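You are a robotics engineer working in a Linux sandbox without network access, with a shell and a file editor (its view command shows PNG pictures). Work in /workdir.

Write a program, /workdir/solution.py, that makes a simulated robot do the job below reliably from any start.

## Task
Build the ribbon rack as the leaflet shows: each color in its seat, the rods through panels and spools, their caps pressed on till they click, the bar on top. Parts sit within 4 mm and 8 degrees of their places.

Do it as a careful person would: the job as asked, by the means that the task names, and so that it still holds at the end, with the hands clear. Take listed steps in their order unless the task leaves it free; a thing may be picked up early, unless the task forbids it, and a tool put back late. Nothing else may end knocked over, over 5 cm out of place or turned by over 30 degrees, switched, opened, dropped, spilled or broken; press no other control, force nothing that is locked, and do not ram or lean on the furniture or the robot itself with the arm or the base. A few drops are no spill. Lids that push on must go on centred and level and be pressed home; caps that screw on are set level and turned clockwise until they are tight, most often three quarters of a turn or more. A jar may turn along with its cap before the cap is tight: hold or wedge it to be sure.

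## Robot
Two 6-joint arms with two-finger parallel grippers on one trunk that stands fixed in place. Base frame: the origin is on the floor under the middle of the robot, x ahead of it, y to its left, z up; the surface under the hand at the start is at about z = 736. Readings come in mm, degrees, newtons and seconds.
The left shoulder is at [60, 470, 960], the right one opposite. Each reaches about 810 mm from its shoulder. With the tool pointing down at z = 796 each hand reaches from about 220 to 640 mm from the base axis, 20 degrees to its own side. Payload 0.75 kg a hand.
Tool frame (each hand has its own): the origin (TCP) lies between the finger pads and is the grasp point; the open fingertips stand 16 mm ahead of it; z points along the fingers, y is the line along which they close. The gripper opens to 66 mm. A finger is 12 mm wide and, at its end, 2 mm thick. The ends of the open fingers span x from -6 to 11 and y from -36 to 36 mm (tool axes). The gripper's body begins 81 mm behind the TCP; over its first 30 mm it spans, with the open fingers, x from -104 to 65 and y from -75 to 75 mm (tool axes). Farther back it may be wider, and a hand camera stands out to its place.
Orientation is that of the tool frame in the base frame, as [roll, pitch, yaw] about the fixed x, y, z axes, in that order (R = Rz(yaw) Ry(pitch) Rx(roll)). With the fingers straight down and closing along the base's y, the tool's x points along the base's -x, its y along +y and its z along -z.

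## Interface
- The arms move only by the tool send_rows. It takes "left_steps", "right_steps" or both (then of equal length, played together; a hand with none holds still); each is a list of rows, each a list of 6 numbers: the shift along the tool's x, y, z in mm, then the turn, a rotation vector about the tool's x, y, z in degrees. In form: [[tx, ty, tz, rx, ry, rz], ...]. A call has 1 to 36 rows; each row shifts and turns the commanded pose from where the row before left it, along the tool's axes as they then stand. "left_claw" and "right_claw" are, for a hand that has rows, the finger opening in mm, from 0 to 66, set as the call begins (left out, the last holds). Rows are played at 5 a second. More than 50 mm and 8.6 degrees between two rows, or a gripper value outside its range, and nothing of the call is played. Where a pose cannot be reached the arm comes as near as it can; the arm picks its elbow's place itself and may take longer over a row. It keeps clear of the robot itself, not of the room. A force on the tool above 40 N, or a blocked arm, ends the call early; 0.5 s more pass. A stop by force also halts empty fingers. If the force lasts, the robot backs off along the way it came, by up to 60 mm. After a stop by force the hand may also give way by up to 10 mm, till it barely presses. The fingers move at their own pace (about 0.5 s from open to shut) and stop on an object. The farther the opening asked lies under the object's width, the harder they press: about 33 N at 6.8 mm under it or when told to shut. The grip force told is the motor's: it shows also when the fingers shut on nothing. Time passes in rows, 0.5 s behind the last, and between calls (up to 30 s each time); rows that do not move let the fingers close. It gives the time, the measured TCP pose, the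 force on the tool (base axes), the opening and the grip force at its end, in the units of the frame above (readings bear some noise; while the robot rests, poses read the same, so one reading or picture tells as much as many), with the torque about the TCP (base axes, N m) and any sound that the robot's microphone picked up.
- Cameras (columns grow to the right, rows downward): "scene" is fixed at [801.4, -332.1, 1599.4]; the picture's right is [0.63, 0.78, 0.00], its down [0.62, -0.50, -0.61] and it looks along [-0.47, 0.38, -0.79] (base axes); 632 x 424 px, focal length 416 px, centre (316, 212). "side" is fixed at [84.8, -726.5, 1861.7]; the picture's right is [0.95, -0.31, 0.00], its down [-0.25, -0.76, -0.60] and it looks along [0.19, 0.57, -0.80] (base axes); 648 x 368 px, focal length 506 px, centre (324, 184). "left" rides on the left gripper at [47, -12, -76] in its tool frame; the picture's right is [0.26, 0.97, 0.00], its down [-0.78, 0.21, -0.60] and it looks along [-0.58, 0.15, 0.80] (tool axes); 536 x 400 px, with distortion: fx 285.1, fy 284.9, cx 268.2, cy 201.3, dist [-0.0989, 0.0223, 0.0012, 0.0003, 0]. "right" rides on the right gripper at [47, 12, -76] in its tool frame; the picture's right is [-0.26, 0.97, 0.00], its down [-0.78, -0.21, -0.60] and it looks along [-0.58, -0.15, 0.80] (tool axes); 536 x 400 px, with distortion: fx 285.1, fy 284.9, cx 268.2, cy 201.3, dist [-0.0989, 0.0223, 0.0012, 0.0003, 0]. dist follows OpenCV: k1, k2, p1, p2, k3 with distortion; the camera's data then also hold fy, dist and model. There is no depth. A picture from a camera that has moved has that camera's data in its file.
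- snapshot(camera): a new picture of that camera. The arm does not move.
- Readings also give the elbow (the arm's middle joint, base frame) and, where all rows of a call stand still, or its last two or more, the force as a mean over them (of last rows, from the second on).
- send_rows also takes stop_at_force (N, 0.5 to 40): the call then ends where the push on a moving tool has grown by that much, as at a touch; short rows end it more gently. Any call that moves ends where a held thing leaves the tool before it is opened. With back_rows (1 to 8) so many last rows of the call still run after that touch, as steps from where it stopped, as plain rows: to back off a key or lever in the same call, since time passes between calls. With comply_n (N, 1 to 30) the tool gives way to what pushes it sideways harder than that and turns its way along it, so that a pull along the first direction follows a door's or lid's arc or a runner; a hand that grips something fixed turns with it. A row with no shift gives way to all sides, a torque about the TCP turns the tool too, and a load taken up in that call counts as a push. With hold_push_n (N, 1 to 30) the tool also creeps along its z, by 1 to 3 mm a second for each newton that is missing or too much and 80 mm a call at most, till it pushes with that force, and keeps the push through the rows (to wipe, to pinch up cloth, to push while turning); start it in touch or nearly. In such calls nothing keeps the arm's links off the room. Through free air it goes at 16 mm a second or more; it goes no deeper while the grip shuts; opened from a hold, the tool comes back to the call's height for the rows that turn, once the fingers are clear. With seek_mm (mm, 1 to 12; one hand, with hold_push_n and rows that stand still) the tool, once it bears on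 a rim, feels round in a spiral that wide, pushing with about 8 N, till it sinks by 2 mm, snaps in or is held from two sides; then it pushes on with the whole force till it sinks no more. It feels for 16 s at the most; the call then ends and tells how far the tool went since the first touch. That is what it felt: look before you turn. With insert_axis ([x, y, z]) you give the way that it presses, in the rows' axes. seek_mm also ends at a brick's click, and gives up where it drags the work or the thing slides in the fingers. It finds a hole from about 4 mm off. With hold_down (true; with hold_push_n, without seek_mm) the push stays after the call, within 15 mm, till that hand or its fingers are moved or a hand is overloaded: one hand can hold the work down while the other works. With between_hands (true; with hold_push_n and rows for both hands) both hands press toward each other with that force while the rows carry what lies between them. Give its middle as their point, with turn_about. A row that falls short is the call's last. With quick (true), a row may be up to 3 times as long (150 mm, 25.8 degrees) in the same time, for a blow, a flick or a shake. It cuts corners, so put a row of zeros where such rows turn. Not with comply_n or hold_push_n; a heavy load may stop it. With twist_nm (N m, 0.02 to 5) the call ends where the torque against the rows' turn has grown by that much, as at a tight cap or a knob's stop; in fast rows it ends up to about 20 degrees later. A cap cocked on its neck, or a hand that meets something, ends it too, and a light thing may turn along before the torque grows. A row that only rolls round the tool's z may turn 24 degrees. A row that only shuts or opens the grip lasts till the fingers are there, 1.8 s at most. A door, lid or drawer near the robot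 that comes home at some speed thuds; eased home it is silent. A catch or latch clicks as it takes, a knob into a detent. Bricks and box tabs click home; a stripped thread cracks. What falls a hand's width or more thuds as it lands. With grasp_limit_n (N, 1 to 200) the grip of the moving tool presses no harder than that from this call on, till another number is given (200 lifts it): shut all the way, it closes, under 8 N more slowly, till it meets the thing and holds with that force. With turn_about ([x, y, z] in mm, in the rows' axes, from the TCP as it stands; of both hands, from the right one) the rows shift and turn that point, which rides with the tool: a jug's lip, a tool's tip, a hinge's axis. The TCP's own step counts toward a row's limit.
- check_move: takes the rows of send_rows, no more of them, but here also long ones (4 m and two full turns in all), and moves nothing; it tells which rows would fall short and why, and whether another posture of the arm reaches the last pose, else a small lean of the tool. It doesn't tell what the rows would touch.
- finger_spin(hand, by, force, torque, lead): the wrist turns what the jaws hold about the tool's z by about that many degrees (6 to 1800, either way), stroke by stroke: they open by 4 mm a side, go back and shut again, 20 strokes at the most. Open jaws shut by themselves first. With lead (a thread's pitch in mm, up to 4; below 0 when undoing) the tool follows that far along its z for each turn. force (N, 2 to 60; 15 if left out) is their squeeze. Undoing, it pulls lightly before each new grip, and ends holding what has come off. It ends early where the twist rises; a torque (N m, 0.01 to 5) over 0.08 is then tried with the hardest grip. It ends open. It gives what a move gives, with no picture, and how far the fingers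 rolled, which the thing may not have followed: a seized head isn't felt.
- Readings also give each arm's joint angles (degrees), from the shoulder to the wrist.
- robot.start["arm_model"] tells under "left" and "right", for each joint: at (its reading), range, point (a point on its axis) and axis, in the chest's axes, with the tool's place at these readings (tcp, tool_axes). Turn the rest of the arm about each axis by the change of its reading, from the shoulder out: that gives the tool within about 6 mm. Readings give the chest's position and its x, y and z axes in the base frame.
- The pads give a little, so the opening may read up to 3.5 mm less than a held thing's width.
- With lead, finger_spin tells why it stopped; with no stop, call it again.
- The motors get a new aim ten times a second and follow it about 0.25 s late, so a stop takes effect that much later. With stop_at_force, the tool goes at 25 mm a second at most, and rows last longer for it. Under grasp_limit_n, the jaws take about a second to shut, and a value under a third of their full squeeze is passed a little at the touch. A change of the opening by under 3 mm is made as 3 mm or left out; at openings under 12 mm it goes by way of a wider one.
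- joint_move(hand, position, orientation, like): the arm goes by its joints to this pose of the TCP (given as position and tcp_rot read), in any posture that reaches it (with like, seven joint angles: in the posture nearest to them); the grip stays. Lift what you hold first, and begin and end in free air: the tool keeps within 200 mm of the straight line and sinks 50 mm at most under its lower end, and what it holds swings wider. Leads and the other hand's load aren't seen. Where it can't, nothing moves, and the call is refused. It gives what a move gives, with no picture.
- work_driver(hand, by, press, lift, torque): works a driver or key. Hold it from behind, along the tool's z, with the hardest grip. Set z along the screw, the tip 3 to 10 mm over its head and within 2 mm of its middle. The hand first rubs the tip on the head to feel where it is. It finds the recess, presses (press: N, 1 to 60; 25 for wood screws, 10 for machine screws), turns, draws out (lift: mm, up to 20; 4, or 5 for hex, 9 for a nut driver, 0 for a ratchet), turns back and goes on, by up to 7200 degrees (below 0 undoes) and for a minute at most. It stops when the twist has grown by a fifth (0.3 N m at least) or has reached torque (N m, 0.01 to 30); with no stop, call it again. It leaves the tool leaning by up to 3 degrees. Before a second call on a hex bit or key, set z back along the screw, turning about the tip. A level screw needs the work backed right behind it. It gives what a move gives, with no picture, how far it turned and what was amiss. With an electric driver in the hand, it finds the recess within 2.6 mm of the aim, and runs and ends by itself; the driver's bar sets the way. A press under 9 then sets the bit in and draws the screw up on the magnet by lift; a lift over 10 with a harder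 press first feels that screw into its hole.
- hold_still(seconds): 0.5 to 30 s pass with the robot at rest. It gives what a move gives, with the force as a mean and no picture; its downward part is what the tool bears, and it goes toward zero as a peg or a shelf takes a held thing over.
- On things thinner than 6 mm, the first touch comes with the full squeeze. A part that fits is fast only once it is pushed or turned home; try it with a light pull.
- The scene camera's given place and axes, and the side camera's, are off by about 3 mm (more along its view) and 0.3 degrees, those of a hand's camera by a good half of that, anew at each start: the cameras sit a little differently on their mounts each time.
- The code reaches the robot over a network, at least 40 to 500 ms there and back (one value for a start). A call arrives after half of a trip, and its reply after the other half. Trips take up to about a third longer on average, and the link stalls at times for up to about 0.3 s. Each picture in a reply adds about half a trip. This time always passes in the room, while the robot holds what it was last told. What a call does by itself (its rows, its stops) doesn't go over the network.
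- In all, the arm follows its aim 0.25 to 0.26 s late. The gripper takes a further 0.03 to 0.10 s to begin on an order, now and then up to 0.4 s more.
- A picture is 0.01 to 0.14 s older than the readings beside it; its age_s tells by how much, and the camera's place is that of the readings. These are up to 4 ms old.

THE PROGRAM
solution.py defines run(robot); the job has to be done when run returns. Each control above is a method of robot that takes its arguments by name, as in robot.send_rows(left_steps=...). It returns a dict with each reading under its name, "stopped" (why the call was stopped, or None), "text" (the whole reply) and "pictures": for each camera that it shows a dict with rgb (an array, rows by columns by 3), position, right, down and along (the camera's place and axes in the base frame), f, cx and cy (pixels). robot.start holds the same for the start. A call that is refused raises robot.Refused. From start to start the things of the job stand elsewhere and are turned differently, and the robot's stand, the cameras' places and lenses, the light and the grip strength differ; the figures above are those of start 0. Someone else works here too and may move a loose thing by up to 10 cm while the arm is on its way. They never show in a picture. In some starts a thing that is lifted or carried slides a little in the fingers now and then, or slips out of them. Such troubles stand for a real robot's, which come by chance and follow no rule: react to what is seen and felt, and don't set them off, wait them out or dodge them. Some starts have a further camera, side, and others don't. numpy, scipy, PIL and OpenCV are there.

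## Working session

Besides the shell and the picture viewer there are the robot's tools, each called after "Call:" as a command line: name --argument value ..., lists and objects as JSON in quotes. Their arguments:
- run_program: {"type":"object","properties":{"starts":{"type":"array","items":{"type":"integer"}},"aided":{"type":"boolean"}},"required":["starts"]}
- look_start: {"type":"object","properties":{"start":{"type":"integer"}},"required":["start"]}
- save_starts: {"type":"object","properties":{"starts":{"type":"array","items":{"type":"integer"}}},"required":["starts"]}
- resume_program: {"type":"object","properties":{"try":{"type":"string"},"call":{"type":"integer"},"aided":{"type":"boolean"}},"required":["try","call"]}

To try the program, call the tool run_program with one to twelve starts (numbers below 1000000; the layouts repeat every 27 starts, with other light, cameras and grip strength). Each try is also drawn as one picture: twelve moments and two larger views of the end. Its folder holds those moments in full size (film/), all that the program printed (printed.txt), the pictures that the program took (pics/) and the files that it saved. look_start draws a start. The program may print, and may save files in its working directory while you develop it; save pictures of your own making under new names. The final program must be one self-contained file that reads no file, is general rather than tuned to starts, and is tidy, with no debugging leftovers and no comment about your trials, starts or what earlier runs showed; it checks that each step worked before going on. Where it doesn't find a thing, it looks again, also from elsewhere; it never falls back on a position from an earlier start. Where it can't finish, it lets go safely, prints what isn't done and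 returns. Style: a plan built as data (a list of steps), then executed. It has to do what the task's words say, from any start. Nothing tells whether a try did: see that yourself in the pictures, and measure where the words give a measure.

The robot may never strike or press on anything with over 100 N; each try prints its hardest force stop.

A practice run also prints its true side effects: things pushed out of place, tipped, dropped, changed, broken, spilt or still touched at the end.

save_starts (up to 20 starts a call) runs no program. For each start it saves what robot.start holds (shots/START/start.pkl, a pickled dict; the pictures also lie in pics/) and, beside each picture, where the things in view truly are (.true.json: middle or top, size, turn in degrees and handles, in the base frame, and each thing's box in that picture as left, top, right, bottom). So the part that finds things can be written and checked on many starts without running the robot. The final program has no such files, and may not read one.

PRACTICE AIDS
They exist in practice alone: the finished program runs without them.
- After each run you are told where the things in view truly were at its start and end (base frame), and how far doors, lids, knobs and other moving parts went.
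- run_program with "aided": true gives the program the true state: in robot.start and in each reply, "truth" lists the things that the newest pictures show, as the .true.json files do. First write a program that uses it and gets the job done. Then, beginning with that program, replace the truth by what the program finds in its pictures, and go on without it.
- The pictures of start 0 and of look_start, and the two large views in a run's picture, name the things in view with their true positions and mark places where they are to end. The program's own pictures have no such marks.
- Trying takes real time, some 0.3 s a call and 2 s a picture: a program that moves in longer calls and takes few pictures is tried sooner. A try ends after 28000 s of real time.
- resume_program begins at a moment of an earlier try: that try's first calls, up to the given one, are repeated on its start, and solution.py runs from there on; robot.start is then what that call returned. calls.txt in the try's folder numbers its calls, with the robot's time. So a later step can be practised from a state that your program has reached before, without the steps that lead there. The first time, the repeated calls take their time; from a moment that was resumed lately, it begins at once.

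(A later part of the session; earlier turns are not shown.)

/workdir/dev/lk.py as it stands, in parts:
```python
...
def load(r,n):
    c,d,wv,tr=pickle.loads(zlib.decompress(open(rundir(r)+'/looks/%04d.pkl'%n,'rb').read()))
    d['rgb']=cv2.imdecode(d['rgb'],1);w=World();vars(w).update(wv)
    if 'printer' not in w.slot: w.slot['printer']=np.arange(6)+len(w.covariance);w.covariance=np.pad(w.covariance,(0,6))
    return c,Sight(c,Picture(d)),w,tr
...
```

Call:
run_program --starts '[105,106,107,108,109,110,111,112,113,114,115,116]'

```text
start 105: the program ran to its end; ended at 2385 s after 884 calls; force stops 0; side effects: none; picture: runs/049_start105/film.png
truly, at the start (base frame, mm): oak rack base middle [487.0, 132.0, 759.0], turned -93.0 degrees; red ribbon spool middle [275.0, 236.0, 772.0], turned -179.0 degrees; orange ribbon spool middle [377.0, -48.0, 772.0], turned -166.0 degrees; yellow ribbon spool middle [273.0, 340.0, 772.0], turned -179.0 degrees; green ribbon spool middle [353.0, 53.0, 772.0], turned -166.0 degrees; blue ribbon spool middle [402.0, -149.0, 772.0], turned -166.0 degrees; purple ribbon spool middle [276.0, 184.0, 772.0], turned -179.0 degrees; pink ribbon spool middle [390.0, -99.0, 772.0], turned -166.0 degrees; teal ribbon spool middle [272.0, 392.0, 772.0], turned -179.0 degrees; brown ribbon spool middle [365.0, 2.0, 772.0], turned -166.0 degrees; black ribbon spool middle [274.0, 288.0, 772.0], turned -179.0 degrees; white end panel middle [493.0, -46.0, 796.0], turned -60.0 degrees; white end panel middle [518.0, -89.0, 796.0], turned -60.0 degrees; wooden rod middle [563.0, 407.0, 763.0], turned -154.0 degrees; wooden rod middle [610.0, 430.0, 763.0], turned -154.0 degrees; oak tie bar middle [371.0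, 385.0, 752.0], turned 86.0 degrees
truly, at the end (base frame, mm): oak rack base middle [487.0, 132.0, 759.0], turned -93.0 degrees; red ribbon spool middle [453.0, 186.0, 785.0], turned 177.0 degrees; orange ribbon spool middle [451.0, 160.0, 785.0], turned 177.0 degrees; yellow ribbon spool middle [451.0, 134.0, 785.0], turned -3.0 degrees; green ribbon spool middle [450.0, 107.0, 785.0], turned -3.0 degrees; blue ribbon spool middle [448.0, 82.0, 785.0], turned -3.0 degrees; purple ribbon spool middle [526.0, 182.0, 785.0], turned -3.0 degrees; pink ribbon spool middle [524.0, 156.0, 785.0], turned 177.0 degrees; teal ribbon spool middle [522.0, 130.0, 785.0], turned -2.0 degrees; brown ribbon spool middle [522.0, 103.0, 785.0], turned -3.0 degrees; white end panel middle [491.0, 207.0, 796.0], turned 87.0 degrees; white end panel middle [483.0, 59.0, 796.0], turned -93.0 degrees; wooden rod middle [452.0, 137.0, 784.0], turned 178.0 degrees; oak tie bar middle [484.0, 21.0, 818.0], turned 91.0 degrees; teal rod cap middle [519.0, 38.0, 785.0], turned -3.0 degrees; teal rod cap middle [446.0, 42.0, 785.0], turned -4.0 degrees
truly, parts that move: brown carton left bottom flap turns from 90 (shut) to 0 (open) degrees: 0 at the start, 0 to 0 on the way, 0 at the end
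Trouble with the bar: the bar is not where it was
Trouble with the bar: the bar is not between the fingers
Trouble with the bar: cannot find the bar
Trouble with the bar: the bar is not where it was
Trouble with the bar: the bar is not where it was
Trouble with the bar: the bar is not between the fingers
Trouble with the bar: the bar is not between the fingers
Trouble with the bar: the bar is out of reach
Giving up: the bar is not in its place after 8 attempts. Not in place: bar

start 106: the program ran to its end; ended at 918 s after 498 calls; force stops 0; side effects: none; picture: runs/049_start106/film.png
truly, at the start (base frame, mm): oak rack base middle [440.0, 20.0, 747.0], turned -99.0 degrees; red ribbon spool middle [358.0, 224.0, 760.0], turned -175.0 degrees; orange ribbon spool middle [322.0, -252.0, 760.0], turned 179.0 degrees; yellow ribbon spool middle [350.0, 328.0, 760.0], turned -175.0 degrees; green ribbon spool middle [323.0, -148.0, 760.0], turned 179.0 degrees; blue ribbon spool middle [321.0, -356.0, 760.0], turned 179.0 degrees; purple ribbon spool middle [363.0, 172.0, 760.0], turned -175.0 degrees; pink ribbon spool middle [321.0, -304.0, 760.0], turned 179.0 degrees; teal ribbon spool middle [346.0, 380.0, 760.0], turned -175.0 degrees; brown ribbon spool middle [323.0, -200.0, 760.0], turned 179.0 degrees; black ribbon spool middle [354.0, 276.0, 760.0], turned -175.0 degrees; white end panel middle [455.0, -152.0, 784.0], turned -80.0 degrees; white end panel middle [464.0, -202.0, 784.0], turned -80.0 degrees; wooden rod middle [492.0, 299.0, 751.0], turned -166.0 degrees; wooden rod middle [543.0, 312.0, 751.0], turned -166.0 degrees; oak tie bar middle [612.0, -73.0, 740.0], turned 102.0 degrees
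truly, at the end (base frame, mm): oak rack base middle [440.0, 20.0, 747.0], turned -99.0 degrees; red ribbon spool middle [412.0, 78.0, 773.0], turned 172.0 degrees; orange ribbon spool middle [408.0, 52.0, 773.0], turned -9.0 degrees; yellow ribbon spool middle [405.0, 25.0, 773.0], turned -9.0 degrees; green ribbon spool middle [401.0, 0.0, 773.0], turned -9.0 degrees; blue ribbon spool middle [396.0, -26.0, 773.0], turned -9.0 degrees; purple ribbon spool middle [484.0, 66.0, 773.0], turned 171.0 degrees; pink ribbon spool middle [480.0, 41.0, 773.0], turned -8.0 degrees; teal ribbon spool middle [475.0, 15.0, 773.0], turned -9.0 degrees; brown ribbon spool middle [472.0, -11.0, 773.0], turned -9.0 degrees; black ribbon spool middle [468.0, -37.0, 773.0], turned -8.0 degrees; white end panel middle [452.0, 94.0, 784.0], turned -99.0 degrees; white end panel middle [429.0, -54.0, 784.0], turned -99.0 degrees; wooden rod middle [407.0, 29.0, 772.0], turned 171.0 degrees; wooden rod middle [477.0, 18.0, 772.0], turned 172.0 degrees; oak tie bar middle [441.0, 20.0, 820.0], turned 81.0 degrees
The rack is built.

start 107: the program ran to its end; ended at 894 s after 479 calls; force stops 0; side effects: none; picture: runs/049_start107/film.png
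truly, at the start (base frame, mm): oak rack base middle [485.0, -38.0, 751.0], turned -80.0 degrees; red ribbon spool middle [281.0, 136.0, 764.0], turned 177.0 degrees; orange ribbon spool middle [308.0, -124.0, 764.0], turned 174.0 degrees; yellow ribbon spool middle [286.0, 240.0, 764.0], turned 177.0 degrees; green ribbon spool middle [318.0, -21.0, 764.0], turned 174.0 degrees; blue ribbon spool middle [297.0, -228.0, 764.0], turned 174.0 degrees; purple ribbon spool middle [279.0, 84.0, 764.0], turned 177.0 degrees; pink ribbon spool middle [302.0, -176.0, 764.0], turned 174.0 degrees; teal ribbon spool middle [288.0, 292.0, 764.0], turned 177.0 degrees; brown ribbon spool middle [313.0, -72.0, 764.0], turned 174.0 degrees; black ribbon spool middle [284.0, 188.0, 764.0], turned 177.0 degrees; white end panel middle [498.0, -202.0, 787.0], turned -75.0 degrees; white end panel middle [511.0, -250.0, 787.0], turned -75.0 degrees; wooden rod middle [477.0, 235.0, 755.0], turned -155.0 degrees; wooden rod middle [524.0, 257.0, 755.0], turned -155.0 degrees; oak tie bar middle [588.0, -18.0, 744.0], turned -88.0 degrees
truly, at the end (base frame, mm): oak rack base middle [485.0, -38.0, 751.0], turned -80.0 degrees; red ribbon spool middle [441.0, 7.0, 776.0], turned 10.0 degrees; orange ribbon spool middle [444.0, -18.0, 776.0], turned 10.0 degrees; yellow ribbon spool middle [450.0, -45.0, 776.0], turned 10.0 degrees; green ribbon spool middle [455.0, -70.0, 776.0], turned 10.0 degrees; blue ribbon spool middle [460.0, -96.0, 776.0], turned 10.0 degrees; purple ribbon spool middle [511.0, 19.0, 776.0], turned 10.0 degrees; pink ribbon spool middle [516.0, -6.0, 776.0], turned 11.0 degrees; teal ribbon spool middle [520.0, -31.0, 776.0], turned 10.0 degrees; brown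 ribbon spool middle [524.0, -58.0, 776.0], turned 10.0 degrees; black ribbon spool middle [530.0, -83.0, 776.0], turned 10.0 degrees; white end panel middle [471.0, 36.0, 787.0], turned -80.0 degrees; white end panel middle [498.0, -113.0, 787.0], turned -80.0 degrees; wooden rod middle [448.0, -42.0, 775.0], turned -170.0 degrees; wooden rod middle [520.0, -29.0, 775.0], turned -170.0 degrees; oak tie bar middle [484.0, -39.0, 824.0], turned -80.0 degrees
The rack is built.

start 108: the program ran to its end; ended at 863 s after 473 calls; force stops 0; side effects: none; picture: runs/049_start108/film.png
truly, at the start (base frame, mm): oak rack base middle [415.0, -81.0, 759.0], turned -98.0 degrees; red ribbon spool middle [323.0, 129.0, 772.0], turned -179.0 degrees; orange ribbon spool middle [343.0, -358.0, 772.0], turned -178.0 degrees; yellow ribbon spool middle [322.0, 233.0, 772.0], turned -179.0 degrees; green ribbon spool middle [340.0, -254.0, 772.0], turned -178.0 degrees; blue ribbon spool middle [347.0, -462.0, 772.0], turned -178.0 degrees; purple ribbon spool middle [324.0, 78.0, 772.0], turned -179.0 degrees; pink ribbon spool middle [345.0, -410.0, 772.0], turned -178.0 degrees; teal ribbon spool middle [322.0, 285.0, 772.0], turned -179.0 degrees; brown ribbon spool middle [342.0, -306.0, 772.0], turned -178.0 degrees; black ribbon spool middle [323.0, 181.0, 772.0], turned -179.0 degrees; white end panel middle [455.0, -306.0, 796.0], turned -70.0 degrees; white end panel middle [473.0, -353.0, 796.0], turned -70.0 degrees; wooden rod middle [462.0, 190.0, 763.0], turned -168.0 degrees; wooden rod middle [513.0, 200.0, 763.0], turned -168.0 degrees; oak tie bar middle [546.0, -155.0, 752.0], turned -74.0 degrees
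truly, at the end (base frame, mm): oak rack base middle [415.0, -81.0, 759.0], turned -98.0 degrees; red ribbon spool middle [387.0, -25.0, 785.0], turned -8.0 degrees; orange ribbon spool middle [384.0, -50.0, 784.0], turned -8.0 degrees; yellow ribbon spool middle [380.0, -77.0, 785.0], turned -8.0 degrees; green ribbon spool middle [375.0, -102.0, 784.0], turned 172.0 degrees; blue ribbon spool middle [372.0, -128.0, 785.0], turned 172.0 degrees; purple ribbon spool middle [458.0, -34.0, 785.0], turned -8.0 degrees; pink ribbon spool middle [455.0, -61.0, 785.0], turned -8.0 degrees; teal ribbon spool middle [451.0, -87.0, 785.0], turned -8.0 degrees; brown ribbon spool middle [447.0, -112.0, 784.0], turned 172.0 degrees; black ribbon spool middle [444.0, -139.0, 785.0], turned 172.0 degrees; white end panel middle [405.0, -156.0, 796.0], turned -98.0 degrees; white end panel middle [426.0, -7.0, 796.0], turned -98.0 degrees; wooden rod middle [381.0, -73.0, 784.0], turned 172.0 degrees; wooden rod middle [452.0, -83.0, 784.0], turned -8.0 degrees; oak tie bar middle [416.0, -81.0, 832.0], turned -98.0 degrees
The rack is built.

start 109: the program ran to its end; ended at 1118 s after 473 calls; force stops 0; side effects: none; picture: runs/049_start109/film.png
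truly, at the start (base frame, mm): oak rack base middle [626.0, 129.0, 751.0], turned -125.0 degrees; red ribbon spool middle [552.0, 302.0, 764.0], turned 154.0 degrees; orange ribbon spool middle [385.0, -12.0, 764.0], turned 132.0 degrees; yellow ribbon spool middle [596.0, 396.0, 764.0], turned 154.0 degrees; green ribbon spool middle [462.0, 57.0, 764.0], turned 132.0 degrees; blue ribbon spool middle [307.0, -81.0, 764.0], turned 132.0 degrees; purple ribbon spool middle [529.0, 255.0, 764.0], turned 154.0 degrees; pink ribbon spool middle [346.0, -46.0, 764.0], turned 132.0 degrees; teal ribbon spool middle [619.0, 443.0, 764.0], turned 154.0 degrees; brown ribbon spool middle [423.0, 23.0, 764.0], turned 132.0 degrees; black ribbon spool middle [574.0, 349.0, 764.0], turned 154.0 degrees; white end panel middle [557.0, -41.0, 787.0], turned -103.0 degrees; white end panel middle [545.0, -90.0, 787.0], turned -103.0 degrees; wooden rod middle [778.0, 385.0, 755.0], turned 157.0 degrees; wooden rod middle [826.0, 365.0, 755.0], turned 157.0 degrees; oak tie bar middle [769.0, 102.0, 744.0], turned -140.0 degrees
truly, at the end (base frame, mm): oak rack base middle [621.0, 131.0, 751.0], turned -126.0 degrees; red ribbon spool middle [624.0, 195.0, 776.0], turned -36.0 degrees; orange ribbon spool middle [608.0, 174.0, 776.0], turned -36.0 degrees; yellow ribbon spool middle [593.0, 152.0, 776.0], turned -36.0 degrees; green ribbon spool middle [577.0, 131.0, 776.0], turned -36.0 degrees; blue ribbon spool middle [562.0, 109.0, 776.0], turned -36.0 degrees; purple ribbon spool middle [682.0, 153.0, 776.0], turned -36.0 degrees; pink ribbon spool middle [666.0, 132.0, 776.0], turned -36.0 degrees; teal ribbon spool middle [650.0, 111.0, 776.0], turned -36.0 degrees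; brown ribbon spool middle [636.0, 89.0, 776.0], turned -35.0 degrees; black ribbon spool middle [620.0, 68.0, 776.0], turned -36.0 degrees; white end panel middle [666.0, 192.0, 787.0], turned -126.0 degrees; white end panel middle [577.0, 70.0, 787.0], turned -125.0 degrees; wooden rod middle [778.0, 385.0, 755.0], turned 157.0 degrees; wooden rod middle [826.0, 365.0, 755.0], turned 157.0 degrees; oak tie bar middle [769.0, 102.0, 744.0], turned -140.0 degrees
Trouble with the brown spool: the brown spool does not go in
Trouble with the first rod: the first rod is out of reach
Trouble with the first rod: the first rod is out of reach
Trouble with the first rod: the first rod is out of reach
Trouble with the first rod: the first rod is out of reach
Trouble with the first rod: the first rod is out of reach
Trouble with the first rod: the first rod is out of reach
Trouble with the first rod: the first rod is out of reach
Trouble with the first rod: the first rod is out of reach
Giving up: the first rod is not in its place after 8 attempts. Not in place: first rod, second rod, first cap, second cap, bar

start 110: the program ran to its end; ended at 1025 s after 561 calls; force stops 0; side effects: none; picture: runs/049_start110/film.png
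truly, at the start (base frame, mm): oak rack base middle [515.0, -17.0, 763.0], turned -85.0 degrees; red ribbon spool middle [350.0, 103.0, 776.0], turned -170.0 degrees; orange ribbon spool middle [386.0, -244.0, 776.0], turned 172.0 degrees; yellow ribbon spool middle [332.0, 206.0, 776.0], turned -170.0 degrees; green ribbon spool middle [400.0, -141.0, 776.0], turned 172.0 degrees; blue ribbon spool middle [372.0, -347.0, 776.0], turned 172.0 degrees; purple ribbon spool middle [359.0, 52.0, 776.0], turned -170.0 degrees; pink ribbon spool middle [379.0, -296.0, 776.0], turned 172.0 degrees; teal ribbon spool middle [323.0, 257.0, 776.0], turned -170.0 degrees; brown ribbon spool middle [393.0, -193.0, 776.0], turned 172.0 degrees; black ribbon spool middle [341.0, 155.0, 776.0], turned -170.0 degrees; white end panel middle [534.0, -181.0, 799.0], turned -92.0 degrees; white end panel middle [532.0, -231.0, 799.0], turned -92.0 degrees; wooden rod middle [502.0, 255.0, 767.0], turned -170.0 degrees; wooden rod middle [554.0, 263.0, 767.0], turned -170.0 degrees; oak tie bar middle [640.0, -64.0, 756.0], turned -102.0 degrees
truly, at the end (base frame, mm): oak rack base middle [515.0, -21.0, 763.0], turned -86.0 degrees; red ribbon spool middle [476.0, 29.0, 788.0], turned 4.0 degrees; orange ribbon spool middle [478.0, 3.0, 788.0], turned 4.0 degrees; yellow ribbon spool middle [480.0, -24.0, 788.0], turned 4.0 degrees; green ribbon spool middle [480.0, -49.0, 788.0], turned -176.0 degrees; blue ribbon spool middle [483.0, -76.0, 788.0], turned 4.0 degrees; purple ribbon spool middle [546.0, 34.0, 788.0], turned 4.0 degrees; pink ribbon spool middle [550.0, 7.0, 788.0], turned -176.0 degrees; teal ribbon spool middle [551.0, -18.0, 788.0], turned 4.0 degrees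; brown ribbon spool middle [552.0, -45.0, 788.0], turned 4.0 degrees; black ribbon spool middle [554.0, -70.0, 788.0], turned 4.0 degrees; white end panel middle [510.0, 54.0, 799.0], turned -86.0 degrees; white end panel middle [520.0, -96.0, 799.0], turned -86.0 degrees; wooden rod middle [479.0, -20.0, 787.0], turned -176.0 degrees; wooden rod middle [551.0, -15.0, 787.0], turned 4.0 degrees; oak tie bar middle [515.0, -21.0, 836.0], turned -86.0 degrees
Trouble with the pink spool: the pink spool does not go in
Trouble with the pink spool: something holds the left hand up
Trouble with the pink spool: the pink spool has slid in the fingers
The rack is built.

start 111: the program ran to its end; ended at 1067 s after 551 calls; force stops 0; side effects: none; picture: runs/049_start111/film.png
truly, at the start (base frame, mm): oak rack base middle [407.0, 242.0, 759.0], turned -81.0 degrees; red ribbon spool middle [282.0, 131.0, 772.0], turned -169.0 degrees; orange ribbon spool middle [352.0, -153.0, 772.0], turned 176.0 degrees; yellow ribbon spool middle [262.0, 233.0, 772.0], turned -169.0 degrees; green ribbon spool middle [359.0, -49.0, 772.0], turned 176.0 degrees; blue ribbon spool middle [345.0, -257.0, 772.0], turned 176.0 degrees; purple ribbon spool middle [292.0, 80.0, 772.0], turned -169.0 degrees; pink ribbon spool middle [349.0, -205.0, 772.0], turned 176.0 degrees; teal ribbon spool middle [252.0, 284.0, 772.0], turned -169.0 degrees; brown ribbon spool middle [356.0, -101.0, 772.0], turned 176.0 degrees; black ribbon spool middle [272.0, 182.0, 772.0], turned -169.0 degrees; white end panel middle [559.0, -135.0, 796.0], turned -107.0 degrees; white end panel middle [545.0, -183.0, 796.0], turned -107.0 degrees; wooden rod middle [514.0,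 274.0, 763.0], turned -176.0 degrees; wooden rod middle [566.0, 277.0, 763.0], turned -176.0 degrees; oak tie bar middle [524.0, 34.0, 752.0], turned -85.0 degrees
truly, at the end (base frame, mm): oak rack base middle [410.0, 105.0, 759.0], turned -98.0 degrees; red ribbon spool middle [383.0, 161.0, 784.0], turned 172.0 degrees; orange ribbon spool middle [378.0, 135.0, 785.0], turned 172.0 degrees; yellow ribbon spool middle [375.0, 109.0, 785.0], turned -8.0 degrees; green ribbon spool middle [370.0, 84.0, 784.0], turned 172.0 degrees; blue ribbon spool middle [366.0, 58.0, 785.0], turned -8.0 degrees; purple ribbon spool middle [453.0, 151.0, 785.0], turned -8.0 degrees; pink ribbon spool middle [450.0, 125.0, 785.0], turned -8.0 degrees; teal ribbon spool middle [445.0, 99.0, 784.0], turned -8.0 degrees; brown ribbon spool middle [441.0, 73.0, 785.0], turned 172.0 degrees; black ribbon spool middle [437.0, 47.0, 785.0], turned -8.0 degrees; white end panel middle [420.0, 179.0, 796.0], turned -98.0 degrees; white end panel middle [399.0, 29.0, 796.0], turned -98.0 degrees; wooden rod middle [375.0, 113.0, 784.0], turned 172.0 degrees; wooden rod middle [446.0, 103.0, 784.0], turned 172.0 degrees; oak tie bar middle [410.0, 105.0, 832.0], turned -98.0 degrees
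The rack is built.

start 112: the program ran to its end; ended at 1002 s after 517 calls; force stops 0; side effects: none; picture: runs/049_start112/film.png
truly, at the start (base frame, mm): oak rack base middle [459.0, 25.0, 761.0], turned 117.0 degrees; red ribbon spool middle [289.0, 170.0, 774.0], turned -175.0 degrees; orange ribbon spool middle [339.0, -244.0, 774.0], turned -168.0 degrees; yellow ribbon spool middle [280.0, 274.0, 774.0], turned -175.0 degrees; green ribbon spool middle [318.0, -143.0, 774.0], turned -168.0 degrees; blue ribbon spool middle [361.0, -346.0, 774.0], turned -168.0 degrees; purple ribbon spool middle [293.0, 118.0, 774.0], turned -175.0 degrees; pink ribbon spool middle [350.0, -295.0, 774.0], turned -168.0 degrees; teal ribbon spool middle [276.0, 325.0, 774.0], turned -175.0 degrees; brown ribbon spool middle [328.0, -194.0, 774.0], turned -168.0 degrees; black ribbon spool middle [284.0, 222.0, 774.0], turned -175.0 degrees; white end panel middle [543.0, -212.0, 798.0], turned -112.0 degrees; white end panel middle [524.0, -258.0, 798.0], turned -112.0 degrees; wooden rod middle [426.0, 287.0, 765.0], turned -171.0 degrees; wooden rod middle [477.0, 295.0, 765.0], turned -171.0 degrees; oak tie bar middle [593.0, 72.0, 754.0], turned -80.0 degrees
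truly, at the end (base frame, mm): oak rack base middle [467.0, 10.0, 761.0], turned 119.0 degrees; red ribbon spool middle [409.0, 39.0, 787.0], turned 29.0 degrees; orange ribbon spool middle [422.0, 16.0, 787.0], turned 29.0 degrees; yellow ribbon spool middle [435.0, -7.0, 787.0], turned 28.0 degrees; green ribbon spool middle [447.0, -31.0, 786.0], turned -151.0 degrees; blue ribbon spool middle [460.0, -54.0, 786.0], turned -151.0 degrees; purple ribbon spool middle [473.0, 74.0, 787.0], turned -151.0 degrees; pink ribbon spool middle [486.0, 51.0, 787.0], turned 29.0 degrees; teal ribbon spool middle [498.0, 28.0, 786.0], turned 29.0 degrees; brown ribbon spool middle [510.0, 4.0, 786.0], turned 29.0 degrees; black ribbon spool middle [523.0, -18.0, 787.0], turned 29.0 degrees; white end panel middle [431.0, 76.0, 798.0], turned -61.0 degrees; white end panel middle [503.0, -57.0, 798.0], turned -61.0 degrees; wooden rod middle [434.0, -4.0, 786.0], turned -152.0 degrees; wooden rod middle [496.0, 30.0, 786.0], turned -151.0 degrees; oak tie bar middle [467.0, 10.0, 834.0], turned -61.0 degrees
Trouble with the second panel: a move was cut short: stopped in row 12 (right hand): the held thing left the tool; the commanded pose is now the measured one
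The rack is built.

start 113: the program ran to its end; ended at 1035 s after 544 calls; force stops 0; side effects: none; picture: runs/049_start113/film.png
truly, at the start (base frame, mm): oak rack base middle [462.0, 98.0, 751.0], turned -76.0 degrees; red ribbon spool middle [318.0, 116.0, 764.0], turned -170.0 degrees; orange ribbon spool middle [335.0, -140.0, 764.0], turned -169.0 degrees; yellow ribbon spool middle [300.0, 219.0, 764.0], turned -170.0 degrees; green ribbon spool middle [315.0, -38.0, 764.0], turned -169.0 degrees; blue ribbon spool middle [355.0, -242.0, 764.0], turned -169.0 degrees; purple ribbon spool middle [328.0, 65.0, 764.0], turned -170.0 degrees; pink ribbon spool middle [345.0, -191.0, 764.0], turned -169.0 degrees; teal ribbon spool middle [291.0, 270.0, 764.0], turned -170.0 degrees; brown ribbon spool middle [325.0, -89.0, 764.0], turned -169.0 degrees; black ribbon spool middle [309.0, 167.0, 764.0], turned -170.0 degrees; white end panel middle [491.0, -119.0, 788.0], turned -59.0 degrees; white end panel middle [517.0, -163.0, 788.0], turned -59.0 degrees; wooden rod middle [522.0, 369.0, 755.0], turned -163.0 degrees; wooden rod middle [572.0, 384.0, 755.0], turned -163.0 degrees; oak tie bar middle [589.0, 151.0, 744.0], turned -79.0 degrees
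truly, at the end (base frame, mm): oak rack base middle [462.0, 98.0, 751.0], turned -76.0 degrees; red ribbon spool middle [414.0, 141.0, 777.0], turned 14.0 degrees; orange ribbon spool middle [421.0, 114.0, 777.0], turned -166.0 degrees; yellow ribbon spool middle [428.0, 90.0, 777.0], turned -166.0 degrees; green ribbon spool middle [433.0, 64.0, 777.0], turned -166.0 degrees; blue ribbon spool middle [441.0, 39.0, 777.0], turned 14.0 degrees; purple ribbon spool middle [485.0, 158.0, 777.0], turned 14.0 degrees; pink ribbon spool middle [491.0, 133.0, 777.0], turned 14.0 degrees; teal ribbon spool middle [498.0, 107.0, 777.0], turned -166.0 degrees; brown ribbon spool middle [504.0, 82.0, 777.0], turned -165.0 degrees; black ribbon spool middle [511.0, 56.0, 777.0], turned 14.0 degrees; white end panel middle [444.0, 171.0, 788.0], turned -76.0 degrees; white end panel middle [481.0, 25.0, 788.0], turned -76.0 degrees; wooden rod middle [427.0, 93.0, 776.0], turned -166.0 degrees; wooden rod middle [497.0, 111.0, 776.0], turned -166.0 degrees; oak tie bar middle [463.0, 98.0, 824.0], turned -75.0 degrees
The rack is built.

start 114: the program ran to its end; ended at 998 s after 497 calls; force stops 0; side effects: none; picture: runs/049_start114/film.png
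truly, at the start (base frame, mm): oak rack base middle [468.0, 133.0, 748.0], turned -72.0 degrees; red ribbon spool middle [407.0, 343.0, 761.0], turned -180.0 degrees; orange ribbon spool middle [345.0, -43.0, 761.0], turned -170.0 degrees; yellow ribbon spool middle [407.0, 447.0, 761.0], turned -180.0 degrees; green ribbon spool middle [327.0, 59.0, 761.0], turned -170.0 degrees; blue ribbon spool middle [363.0, -146.0, 761.0], turned -170.0 degrees; purple ribbon spool middle [408.0, 291.0, 761.0], turned -180.0 degrees; pink ribbon spool middle [354.0, -95.0, 761.0], turned -170.0 degrees; teal ribbon spool middle [406.0, 499.0, 761.0], turned -180.0 degrees; brown ribbon spool middle [336.0, 8.0, 761.0], turned -170.0 degrees; black ribbon spool middle [407.0, 395.0, 761.0], turned -180.0 degrees; white end panel middle [565.0, -45.0, 784.0], turned -78.0 degrees; white end panel middle [576.0, -93.0, 784.0], turned -78.0 degrees; wooden rod middle [494.0, 402.0, 752.0], turned -165.0 degrees; wooden rod middle [545.0, 415.0, 752.0], turned -165.0 degrees; oak tie bar middle [596.0, 215.0, 741.0], turned -82.0 degrees
truly, at the end (base frame, mm): oak rack base middle [468.0, 133.0, 748.0], turned -72.0 degrees; red ribbon spool middle [417.0, 172.0, 773.0], turned -162.0 degrees; orange ribbon spool middle [426.0, 147.0, 773.0], turned -162.0 degrees; yellow ribbon spool middle [435.0, 122.0, 773.0], turned -162.0 degrees; green ribbon spool middle [443.0, 97.0, 773.0], turned 18.0 degrees; blue ribbon spool middle [450.0, 72.0, 773.0], turned 18.0 degrees; purple ribbon spool middle [485.0, 195.0, 773.0], turned -162.0 degrees; pink ribbon spool middle [494.0, 169.0, 773.0], turned -162.0 degrees; teal ribbon spool middle [503.0, 145.0, 773.0], turned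 18.0 degrees; brown ribbon spool middle [512.0, 120.0, 773.0], turned 18.0 degrees; black ribbon spool middle [520.0, 95.0, 773.0], turned 18.0 degrees; white end panel middle [445.0, 205.0, 784.0], turned 108.0 degrees; white end panel middle [492.0, 61.0, 784.0], turned -72.0 degrees; wooden rod middle [503.0, 148.0, 772.0], turned -162.0 degrees; oak tie bar middle [469.0, 134.0, 821.0], turned -72.0 degrees; teal rod cap middle [532.0, 58.0, 772.0], turned 18.0 degrees
Trouble with the bar: the bar is not where it was
The rack is built.

start 115: the program ran to its end; ended at 900 s after 470 calls; force stops 0; side effects: none; picture: runs/049_start115/film.png
truly, at the start (base frame, mm): oak rack base middle [439.0, 207.0, 747.0], turned -86.0 degrees; red ribbon spool middle [318.0, 385.0, 760.0], turned -165.0 degrees; orange ribbon spool middle [330.0, -52.0, 760.0], turned -165.0 degrees; yellow ribbon spool middle [291.0, 486.0, 760.0], turned -165.0 degrees; green ribbon spool middle [303.0, 48.0, 760.0], turned -165.0 degrees; blue ribbon spool middle [356.0, -153.0, 760.0], turned -165.0 degrees; purple ribbon spool middle [331.0, 335.0, 760.0], turned -165.0 degrees; pink ribbon spool middle [343.0, -103.0, 760.0], turned -165.0 degrees; teal ribbon spool middle [278.0, 536.0, 760.0], turned -165.0 degrees; brown ribbon spool middle [316.0, -2.0, 760.0], turned -165.0 degrees; black ribbon spool middle [305.0, 436.0, 760.0], turned -165.0 degrees; white end panel middle [499.0, -4.0, 783.0], turned -87.0 degrees; white end panel middle [502.0, -54.0, 783.0], turned -87.0 degrees; wooden rod middle [493.0, 465.0, 751.0], turned -162.0 degrees; wooden rod middle [543.0, 481.0, 751.0], turned -162.0 degrees; oak tie bar middle [619.0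, 178.0, 740.0], turned -67.0 degrees
truly, at the end (base frame, mm): oak rack base middle [439.0, 207.0, 747.0], turned -86.0 degrees; red ribbon spool middle [398.0, 257.0, 772.0], turned 4.0 degrees; orange ribbon spool middle [402.0, 230.0, 772.0], turned 4.0 degrees; yellow ribbon spool middle [402.0, 204.0, 772.0], turned 4.0 degrees; green ribbon spool middle [404.0, 178.0, 772.0], turned -175.0 degrees; blue ribbon spool middle [407.0, 152.0, 772.0], turned -176.0 degrees; purple ribbon spool middle [471.0, 262.0, 772.0], turned 4.0 degrees; pink ribbon spool middle [472.0, 236.0, 772.0], turned -176.0 degrees; teal ribbon spool middle [475.0, 210.0, 772.0], turned -176.0 degrees; brown ribbon spool middle [476.0, 183.0, 772.0], turned -176.0 degrees; black ribbon spool middle [478.0, 157.0, 772.0], turned 4.0 degrees; white end panel middle [433.0, 282.0, 783.0], turned 94.0 degrees; white end panel middle [444.0, 131.0, 783.0], turned -86.0 degrees; wooden rod middle [402.0, 207.0, 771.0], turned -176.0 degrees; wooden rod middle [474.0, 213.0, 771.0], turned -176.0 degrees; oak tie bar middle [439.0, 206.0, 820.0], turned -86.0 degrees
The rack is built.

start 116: the program ran to its end; ended at 1192 s after 543 calls; force stops 0; side effects: none; picture: runs/049_start116/film.png
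truly, at the start (base frame, mm): oak rack base middle [428.0, 153.0, 761.0], turned -81.0 degrees; red ribbon spool middle [284.0, 170.0, 774.0], turned -180.0 degrees; orange ribbon spool middle [308.0, -207.0, 774.0], turned -171.0 degrees; yellow ribbon spool middle [283.0, 274.0, 774.0], turned -180.0 degrees; green ribbon spool middle [291.0, -104.0, 774.0], turned -171.0 degrees; blue ribbon spool middle [325.0, -309.0, 774.0], turned -171.0 degrees; purple ribbon spool middle [284.0, 118.0, 774.0], turned -180.0 degrees; pink ribbon spool middle [317.0, -258.0, 774.0], turned -171.0 degrees; teal ribbon spool middle [283.0, 326.0, 774.0], turned -180.0 degrees; brown ribbon spool middle [300.0, -155.0, 774.0], turned -171.0 degrees; black ribbon spool middle [283.0, 222.0, 774.0], turned -180.0 degrees; white end panel middle [452.0, -77.0, 797.0], turned -80.0 degrees; white end panel middle [461.0, -127.0, 797.0], turned -80.0 degrees; wooden rod middle [517.0, 337.0, 765.0], turned -174.0 degrees; wooden rod middle [568.0, 342.0, 765.0], turned -174.0 degrees; oak tie bar middle [590.0, -48.0, 754.0], turned 97.0 degrees
truly, at the end (base frame, mm): oak rack base middle [428.0, 153.0, 761.0], turned -81.0 degrees; red ribbon spool middle [383.0, 199.0, 786.0], turned -171.0 degrees; orange ribbon spool middle [388.0, 173.0, 787.0], turned -171.0 degrees; yellow ribbon spool middle [393.0, 146.0, 786.0], turned 9.0 degrees; green ribbon spool middle [397.0, 121.0, 786.0], turned 9.0 degrees; blue ribbon spool middle [400.0, 95.0, 786.0], turned 9.0 degrees; purple ribbon spool middle [455.0, 210.0, 787.0], turned -171.0 degrees; pink ribbon spool middle [460.0, 184.0, 786.0], turned 9.0 degrees; teal ribbon spool middle [464.0, 159.0, 786.0], turned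 9.0 degrees; brown ribbon spool middle [468.0, 133.0, 786.0], turned 9.0 degrees; black ribbon spool middle [472.0, 107.0, 787.0], turned -171.0 degrees; white end panel middle [416.0, 227.0, 797.0], turned -81.0 degrees; white end panel middle [440.0, 78.0, 797.0], turned -81.0 degrees; wooden rod middle [393.0, 151.0, 785.0], turned -171.0 degrees; wooden rod middle [464.0, 163.0, 785.0], turned -171.0 degrees; oak tie bar middle [427.0, 153.0, 834.0], turned 99.0 degrees
The rack is built.
```

View /workdir/runs/049_start105/film.png

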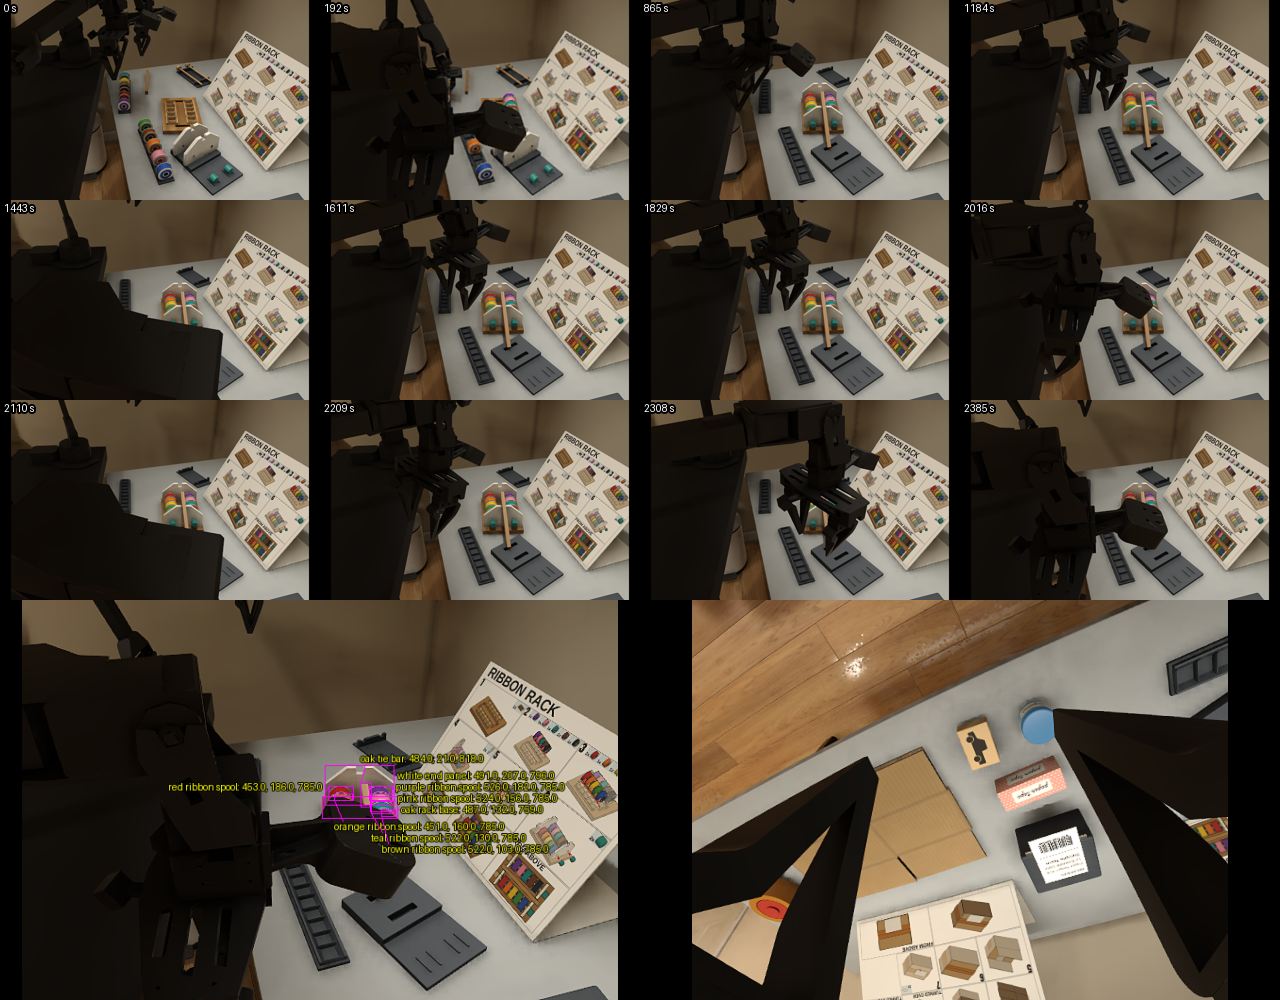

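View /workdir/runs/049_start109/film.png

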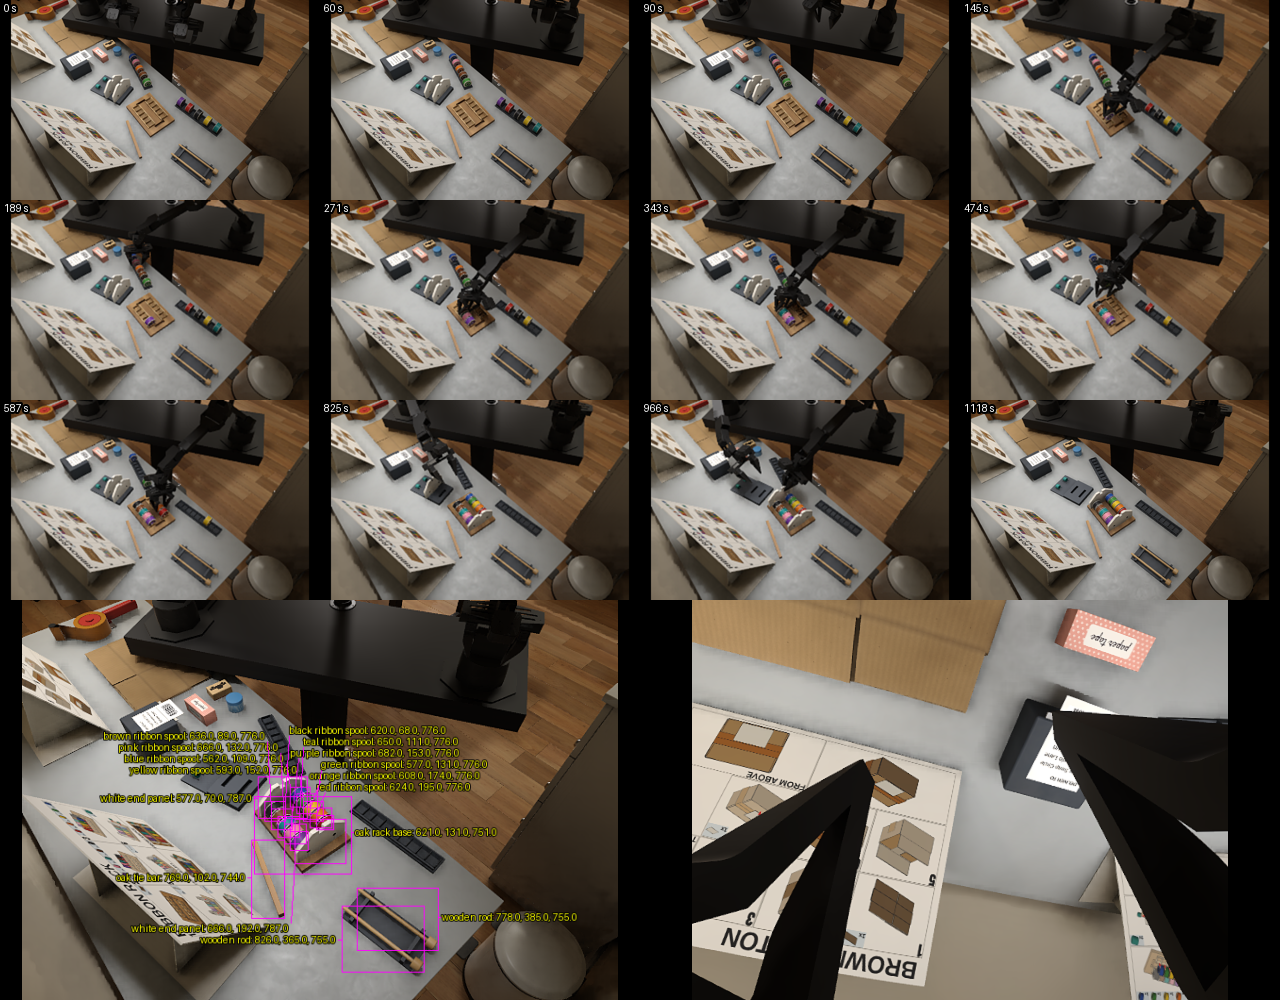

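View /workdir/runs/049_start112/film.png

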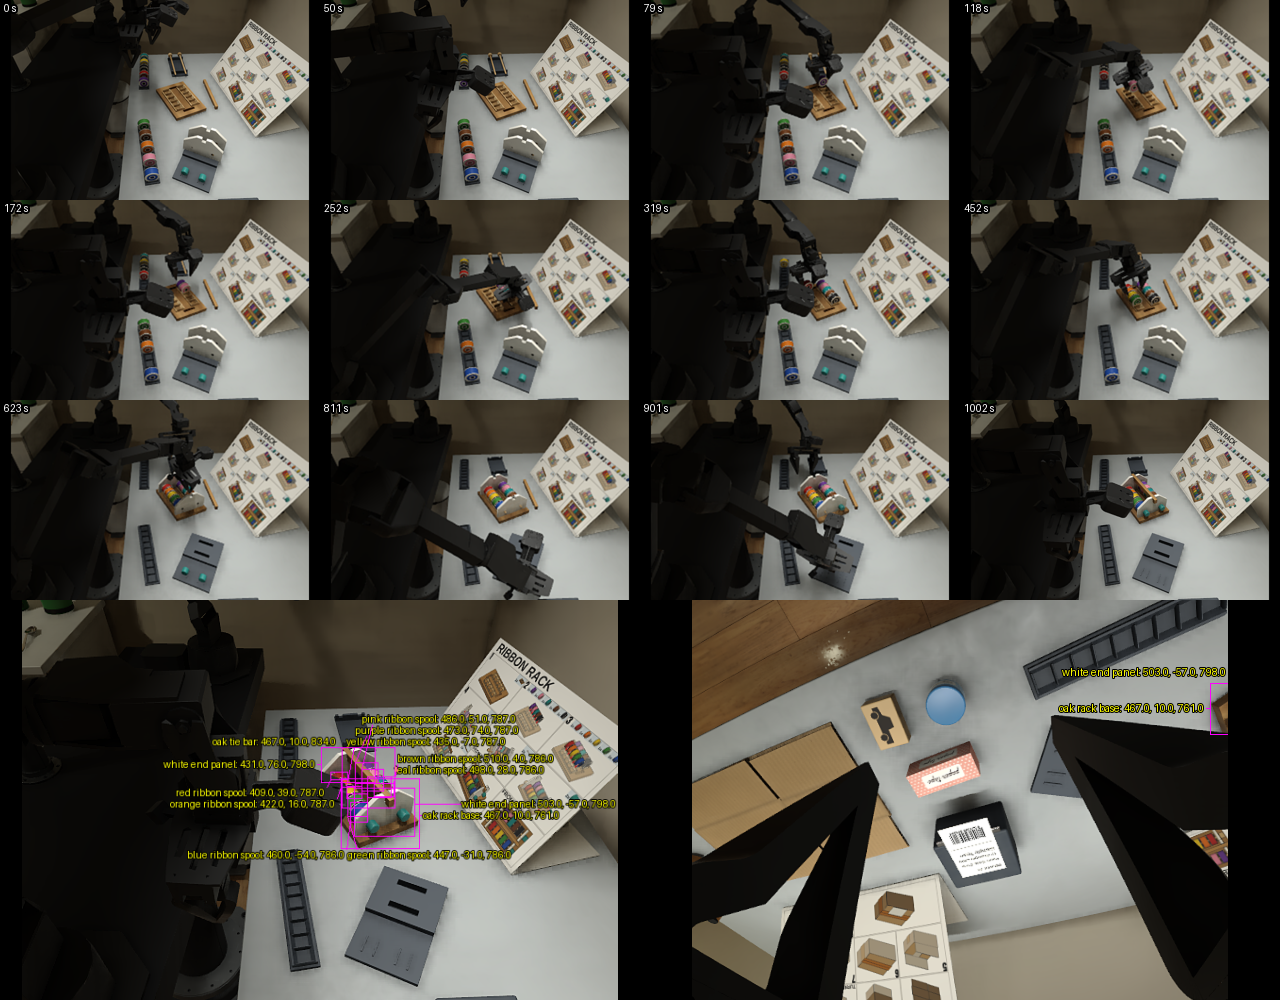

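```bash
cd /workdir; ls shots/1 shots/1/pics; python - <<'P'
import json,glob,numpy as np
rows={}
for s in range(0,100):
    things={}
    for f in glob.glob(f'shots/{s}/**/*.true.json',recursive=True):
        d=json.load(open(f))
        d=d if isinstance(d,list) else d.get('things',d)
        for t in d:
            things.setdefault(t['name'],t)
    rows[s]=things
print(rows[1]['oak rack base'])
for l in range(27):
    out=[]
    for s in range(l,100,27):
        b=rows[s].get('oak rack base')
        out.append(f"{s}:"+(f"({b['middle'][0]:.0f},{b['middle'][1]:.0f},{b.get('turn',b.get('turned',0)):.0f})" if b else '-'))
    print(l,' '.join(out))
P
ls runs/049_start105 runs/049_start105/pics | head -20; ls runs/049_start105/pics | wc -l
```

```text
shots/1:
pics
start.pkl

shots/1/pics:
000_left.json
000_left.png
000_left.true.json
000_right.json
000_right.png
000_right.true.json
000_scene.json
000_scene.png
000_scene.true.json
000_side.json
000_side.png
000_side.true.json
{'name': 'oak rack base', 'centre': [467.0, 47.0, 766.0], 'size': [200.0, 140.0, 32.0], 'yaw': -80.0, 'tilt': 0, 'foot_top_z': [750.0, 782.0], 'box': [315, 151, 372, 209]}
runs/049_start105:
calls.txt
film
film.png
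pics
printed.txt
solution.py

runs/049_start105/pics:
000_left.json
000_left.png
000_right.json
000_right.png
000_scene.json
000_scene.png
000_side.json
000_side.png
006_side.json
006_side.png
007_scene.json
824Traceback (most recent call last):
  File "<stdin>", line 16, in <module>
KeyError: 'middle'
```

```bash
cd /workdir; cat > dev/stands.py <<'P'
import json,glob,numpy as np,os,sys
rows={}
for s in sorted(int(x) for x in os.listdir('/workdir/shots')):
    things={}
    for f in glob.glob(f'/workdir/shots/{s}/pics/*.true.json'):
        d=json.load(open(f))
        d=d if isinstance(d,list) else d.get('things',d)
        for t in d:
            things.setdefault(t['name'],t)
    rows[s]=things
def f(b): return f"({b['centre'][0]:.0f},{b['centre'][1]:.0f},{b['yaw']:.0f})" if b else '-'
if __name__=='__main__':
  for l in range(27):
    print(l,' '.join(f"{s}:"+f(rows[s].get(sys.argv[1])) for s in rows if s%27==l))
P
python dev/stands.py "oak rack base"; python dev/stands.py "oak tie bar"
```

```text
0 0:(413,69,-98) 27:(415,-81,-98) 54:(413,69,-98) 81:(413,69,-98)
1 1:(467,47,-80) 28:(472,460,-80) 55:(467,47,-80) 82:(472,460,-80)
2 2:(515,-17,-85) 29:(515,-17,-85) 56:(459,80,-85) 83:(459,80,-85)
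3 3:(381,440,-81) 30:(407,242,-81) 57:(381,440,-81) 84:(381,440,-81)
4 4:(459,25,117) 31:(459,25,117) 58:(459,25,117) 85:(459,25,117)
5 5:(462,98,-76) 32:(462,98,-76) 59:(462,98,-76) 86:(462,98,-76)
6 6:(468,133,-72) 33:(468,133,-72) 60:(468,133,-72) 87:(468,133,-72)
7 7:(439,207,-86) 34:(439,207,-86) 61:(439,207,-86) 88:(439,207,-86)
8 8:(428,153,-81) 35:(427,153,-80) 62:(428,153,-81) 89:(427,153,-80)
9 9:(464,89,-80) 36:(464,89,-80) 63:(464,89,-80) 90:(464,89,-80)
10 10:(448,37,-85) 37:(448,37,-85) 64:(448,37,-85) 91:(448,37,-85)
11 11:(506,61,-83) 38:(506,61,-83) 65:(506,61,-83) 92:(506,61,-83)
12 12:(473,-7,92) 39:(473,-7,92) 66:(473,-7,92) 93:(473,-7,92)
13 13:(467,44,109) 40:(467,44,109) 67:(467,44,109) 94:(467,44,109)
14 14:(452,121,-86) 41:(452,120,-86) 68:(452,120,-86) 95:(452,121,-86)
15 15:(470,35,-90) 42:(451,133,-90) 69:(470,35,-90) 96:(451,133,-90)
16 16:(465,114,13) 43:(465,114,13) 70:(465,114,13) 97:(465,114,13)
17 17:(454,90,-81) 44:(454,90,-81) 71:(454,90,-81) 98:(454,90,-81)
18 18:(458,93,-81) 45:(458,93,-81) 72:(458,93,-81) 99:(458,93,-81)
19 19:(520,26,-83) 46:(520,26,-83) 73:(520,26,-83)
20 20:(424,30,-88) 47:(424,30,-88) 74:(424,30,-88)
21 21:(509,64,-81) 48:(509,64,-81) 75:(509,64,-81)
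22 22:(438,82,-82) 49:(438,82,-82) 76:(438,82,-82)
23 23:(427,-42,94) 50:(427,-42,94) 77:(427,-42,94)
24 24:(487,132,-93) 51:(487,132,-93) 78:(487,132,-93)
25 25:(440,20,-99) 52:(440,20,-99) 79:(440,21,-99)
26 26:(485,-38,-80) 53:(485,-38,-80) 80:(485,-38,-80)
0 0:(545,-4,-74) 27:(546,-155,-74) 54:(545,-5,-74) 81:(545,-5,-74)
1 1:(587,130,-95) 28:(592,542,-95) 55:(587,130,-95) 82:(592,542,-95)
2 2:(640,-64,-102) 29:(640,-64,-102) 56:(585,33,-102) 83:(585,33,-102)
3 3:(498,232,-85) 30:(524,34,-85) 57:(498,232,-85) 84:(498,232,-85)
4 4:(593,72,-80) 31:(593,72,-80) 58:(593,72,-80) 85:(593,72,-80)
5 5:(589,151,-79) 32:(589,151,-79) 59:(589,151,-79) 86:(589,151,-79)
6 6:(596,215,-82) 33:(596,215,-82) 60:(596,215,-82) 87:(596,215,-82)
7 7:(619,178,-67) 34:(619,178,-67) 61:(619,178,-67) 88:(619,178,-67)
8 8:(590,-48,97) 35:(590,-48,97) 62:(590,-48,97) 89:(590,-48,97)
9 9:(613,45,94) 36:(613,45,94) 63:(613,45,94) 90:(613,45,94)
10 10:(637,30,93) 37:(637,30,93) 64:(637,30,93) 91:(637,30,93)
11 11:(651,129,-70) 38:(651,129,-70) 65:(651,129,-70) 92:(651,129,-70)
12 12:(614,-50,94) 39:(614,-50,94) 66:(614,-50,94) 93:(614,-50,94)
13 13:(602,96,-84) 40:(602,96,-84) 67:(602,96,-84) 94:(602,96,-84)
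14 14:(576,145,-77) 41:(576,144,-77) 68:(576,144,-77) 95:(576,145,-77)
15 15:(364,308,102) 42:(344,406,102) 69:(364,308,102) 96:(344,406,102)
16 16:(592,156,-78) 43:(592,156,-78) 70:(592,156,-78) 97:(592,156,-78)
17 17:(575,135,88) 44:(575,135,88) 71:(575,135,88) 98:(575,136,88)
18 18:(580,-33,-89) 45:(580,-33,-89) 72:(580,-33,-89) 99:(580,-33,-89)
19 19:(438,-200,95) 46:(438,-200,95) 73:(438,-200,95)
20 20:(606,-26,-84) 47:(606,-26,-84) 74:(606,-25,-84)
21 21:(386,274,-117) 48:(386,274,-117) 75:(386,274,-117)
22 22:(613,110,89) 49:(613,110,89) 76:(613,110,89)
23 23:(591,-12,97) 50:(591,-12,97) 77:(591,-12,97)
24 24:(371,385,86) 51:(371,385,86) 78:(371,385,86)
25 25:(612,-73,102) 52:(612,-73,102) 79:(612,-73,102)
26 26:(588,-18,-88) 53:(588,-18,-88) 80:(588,-18,-88)
```

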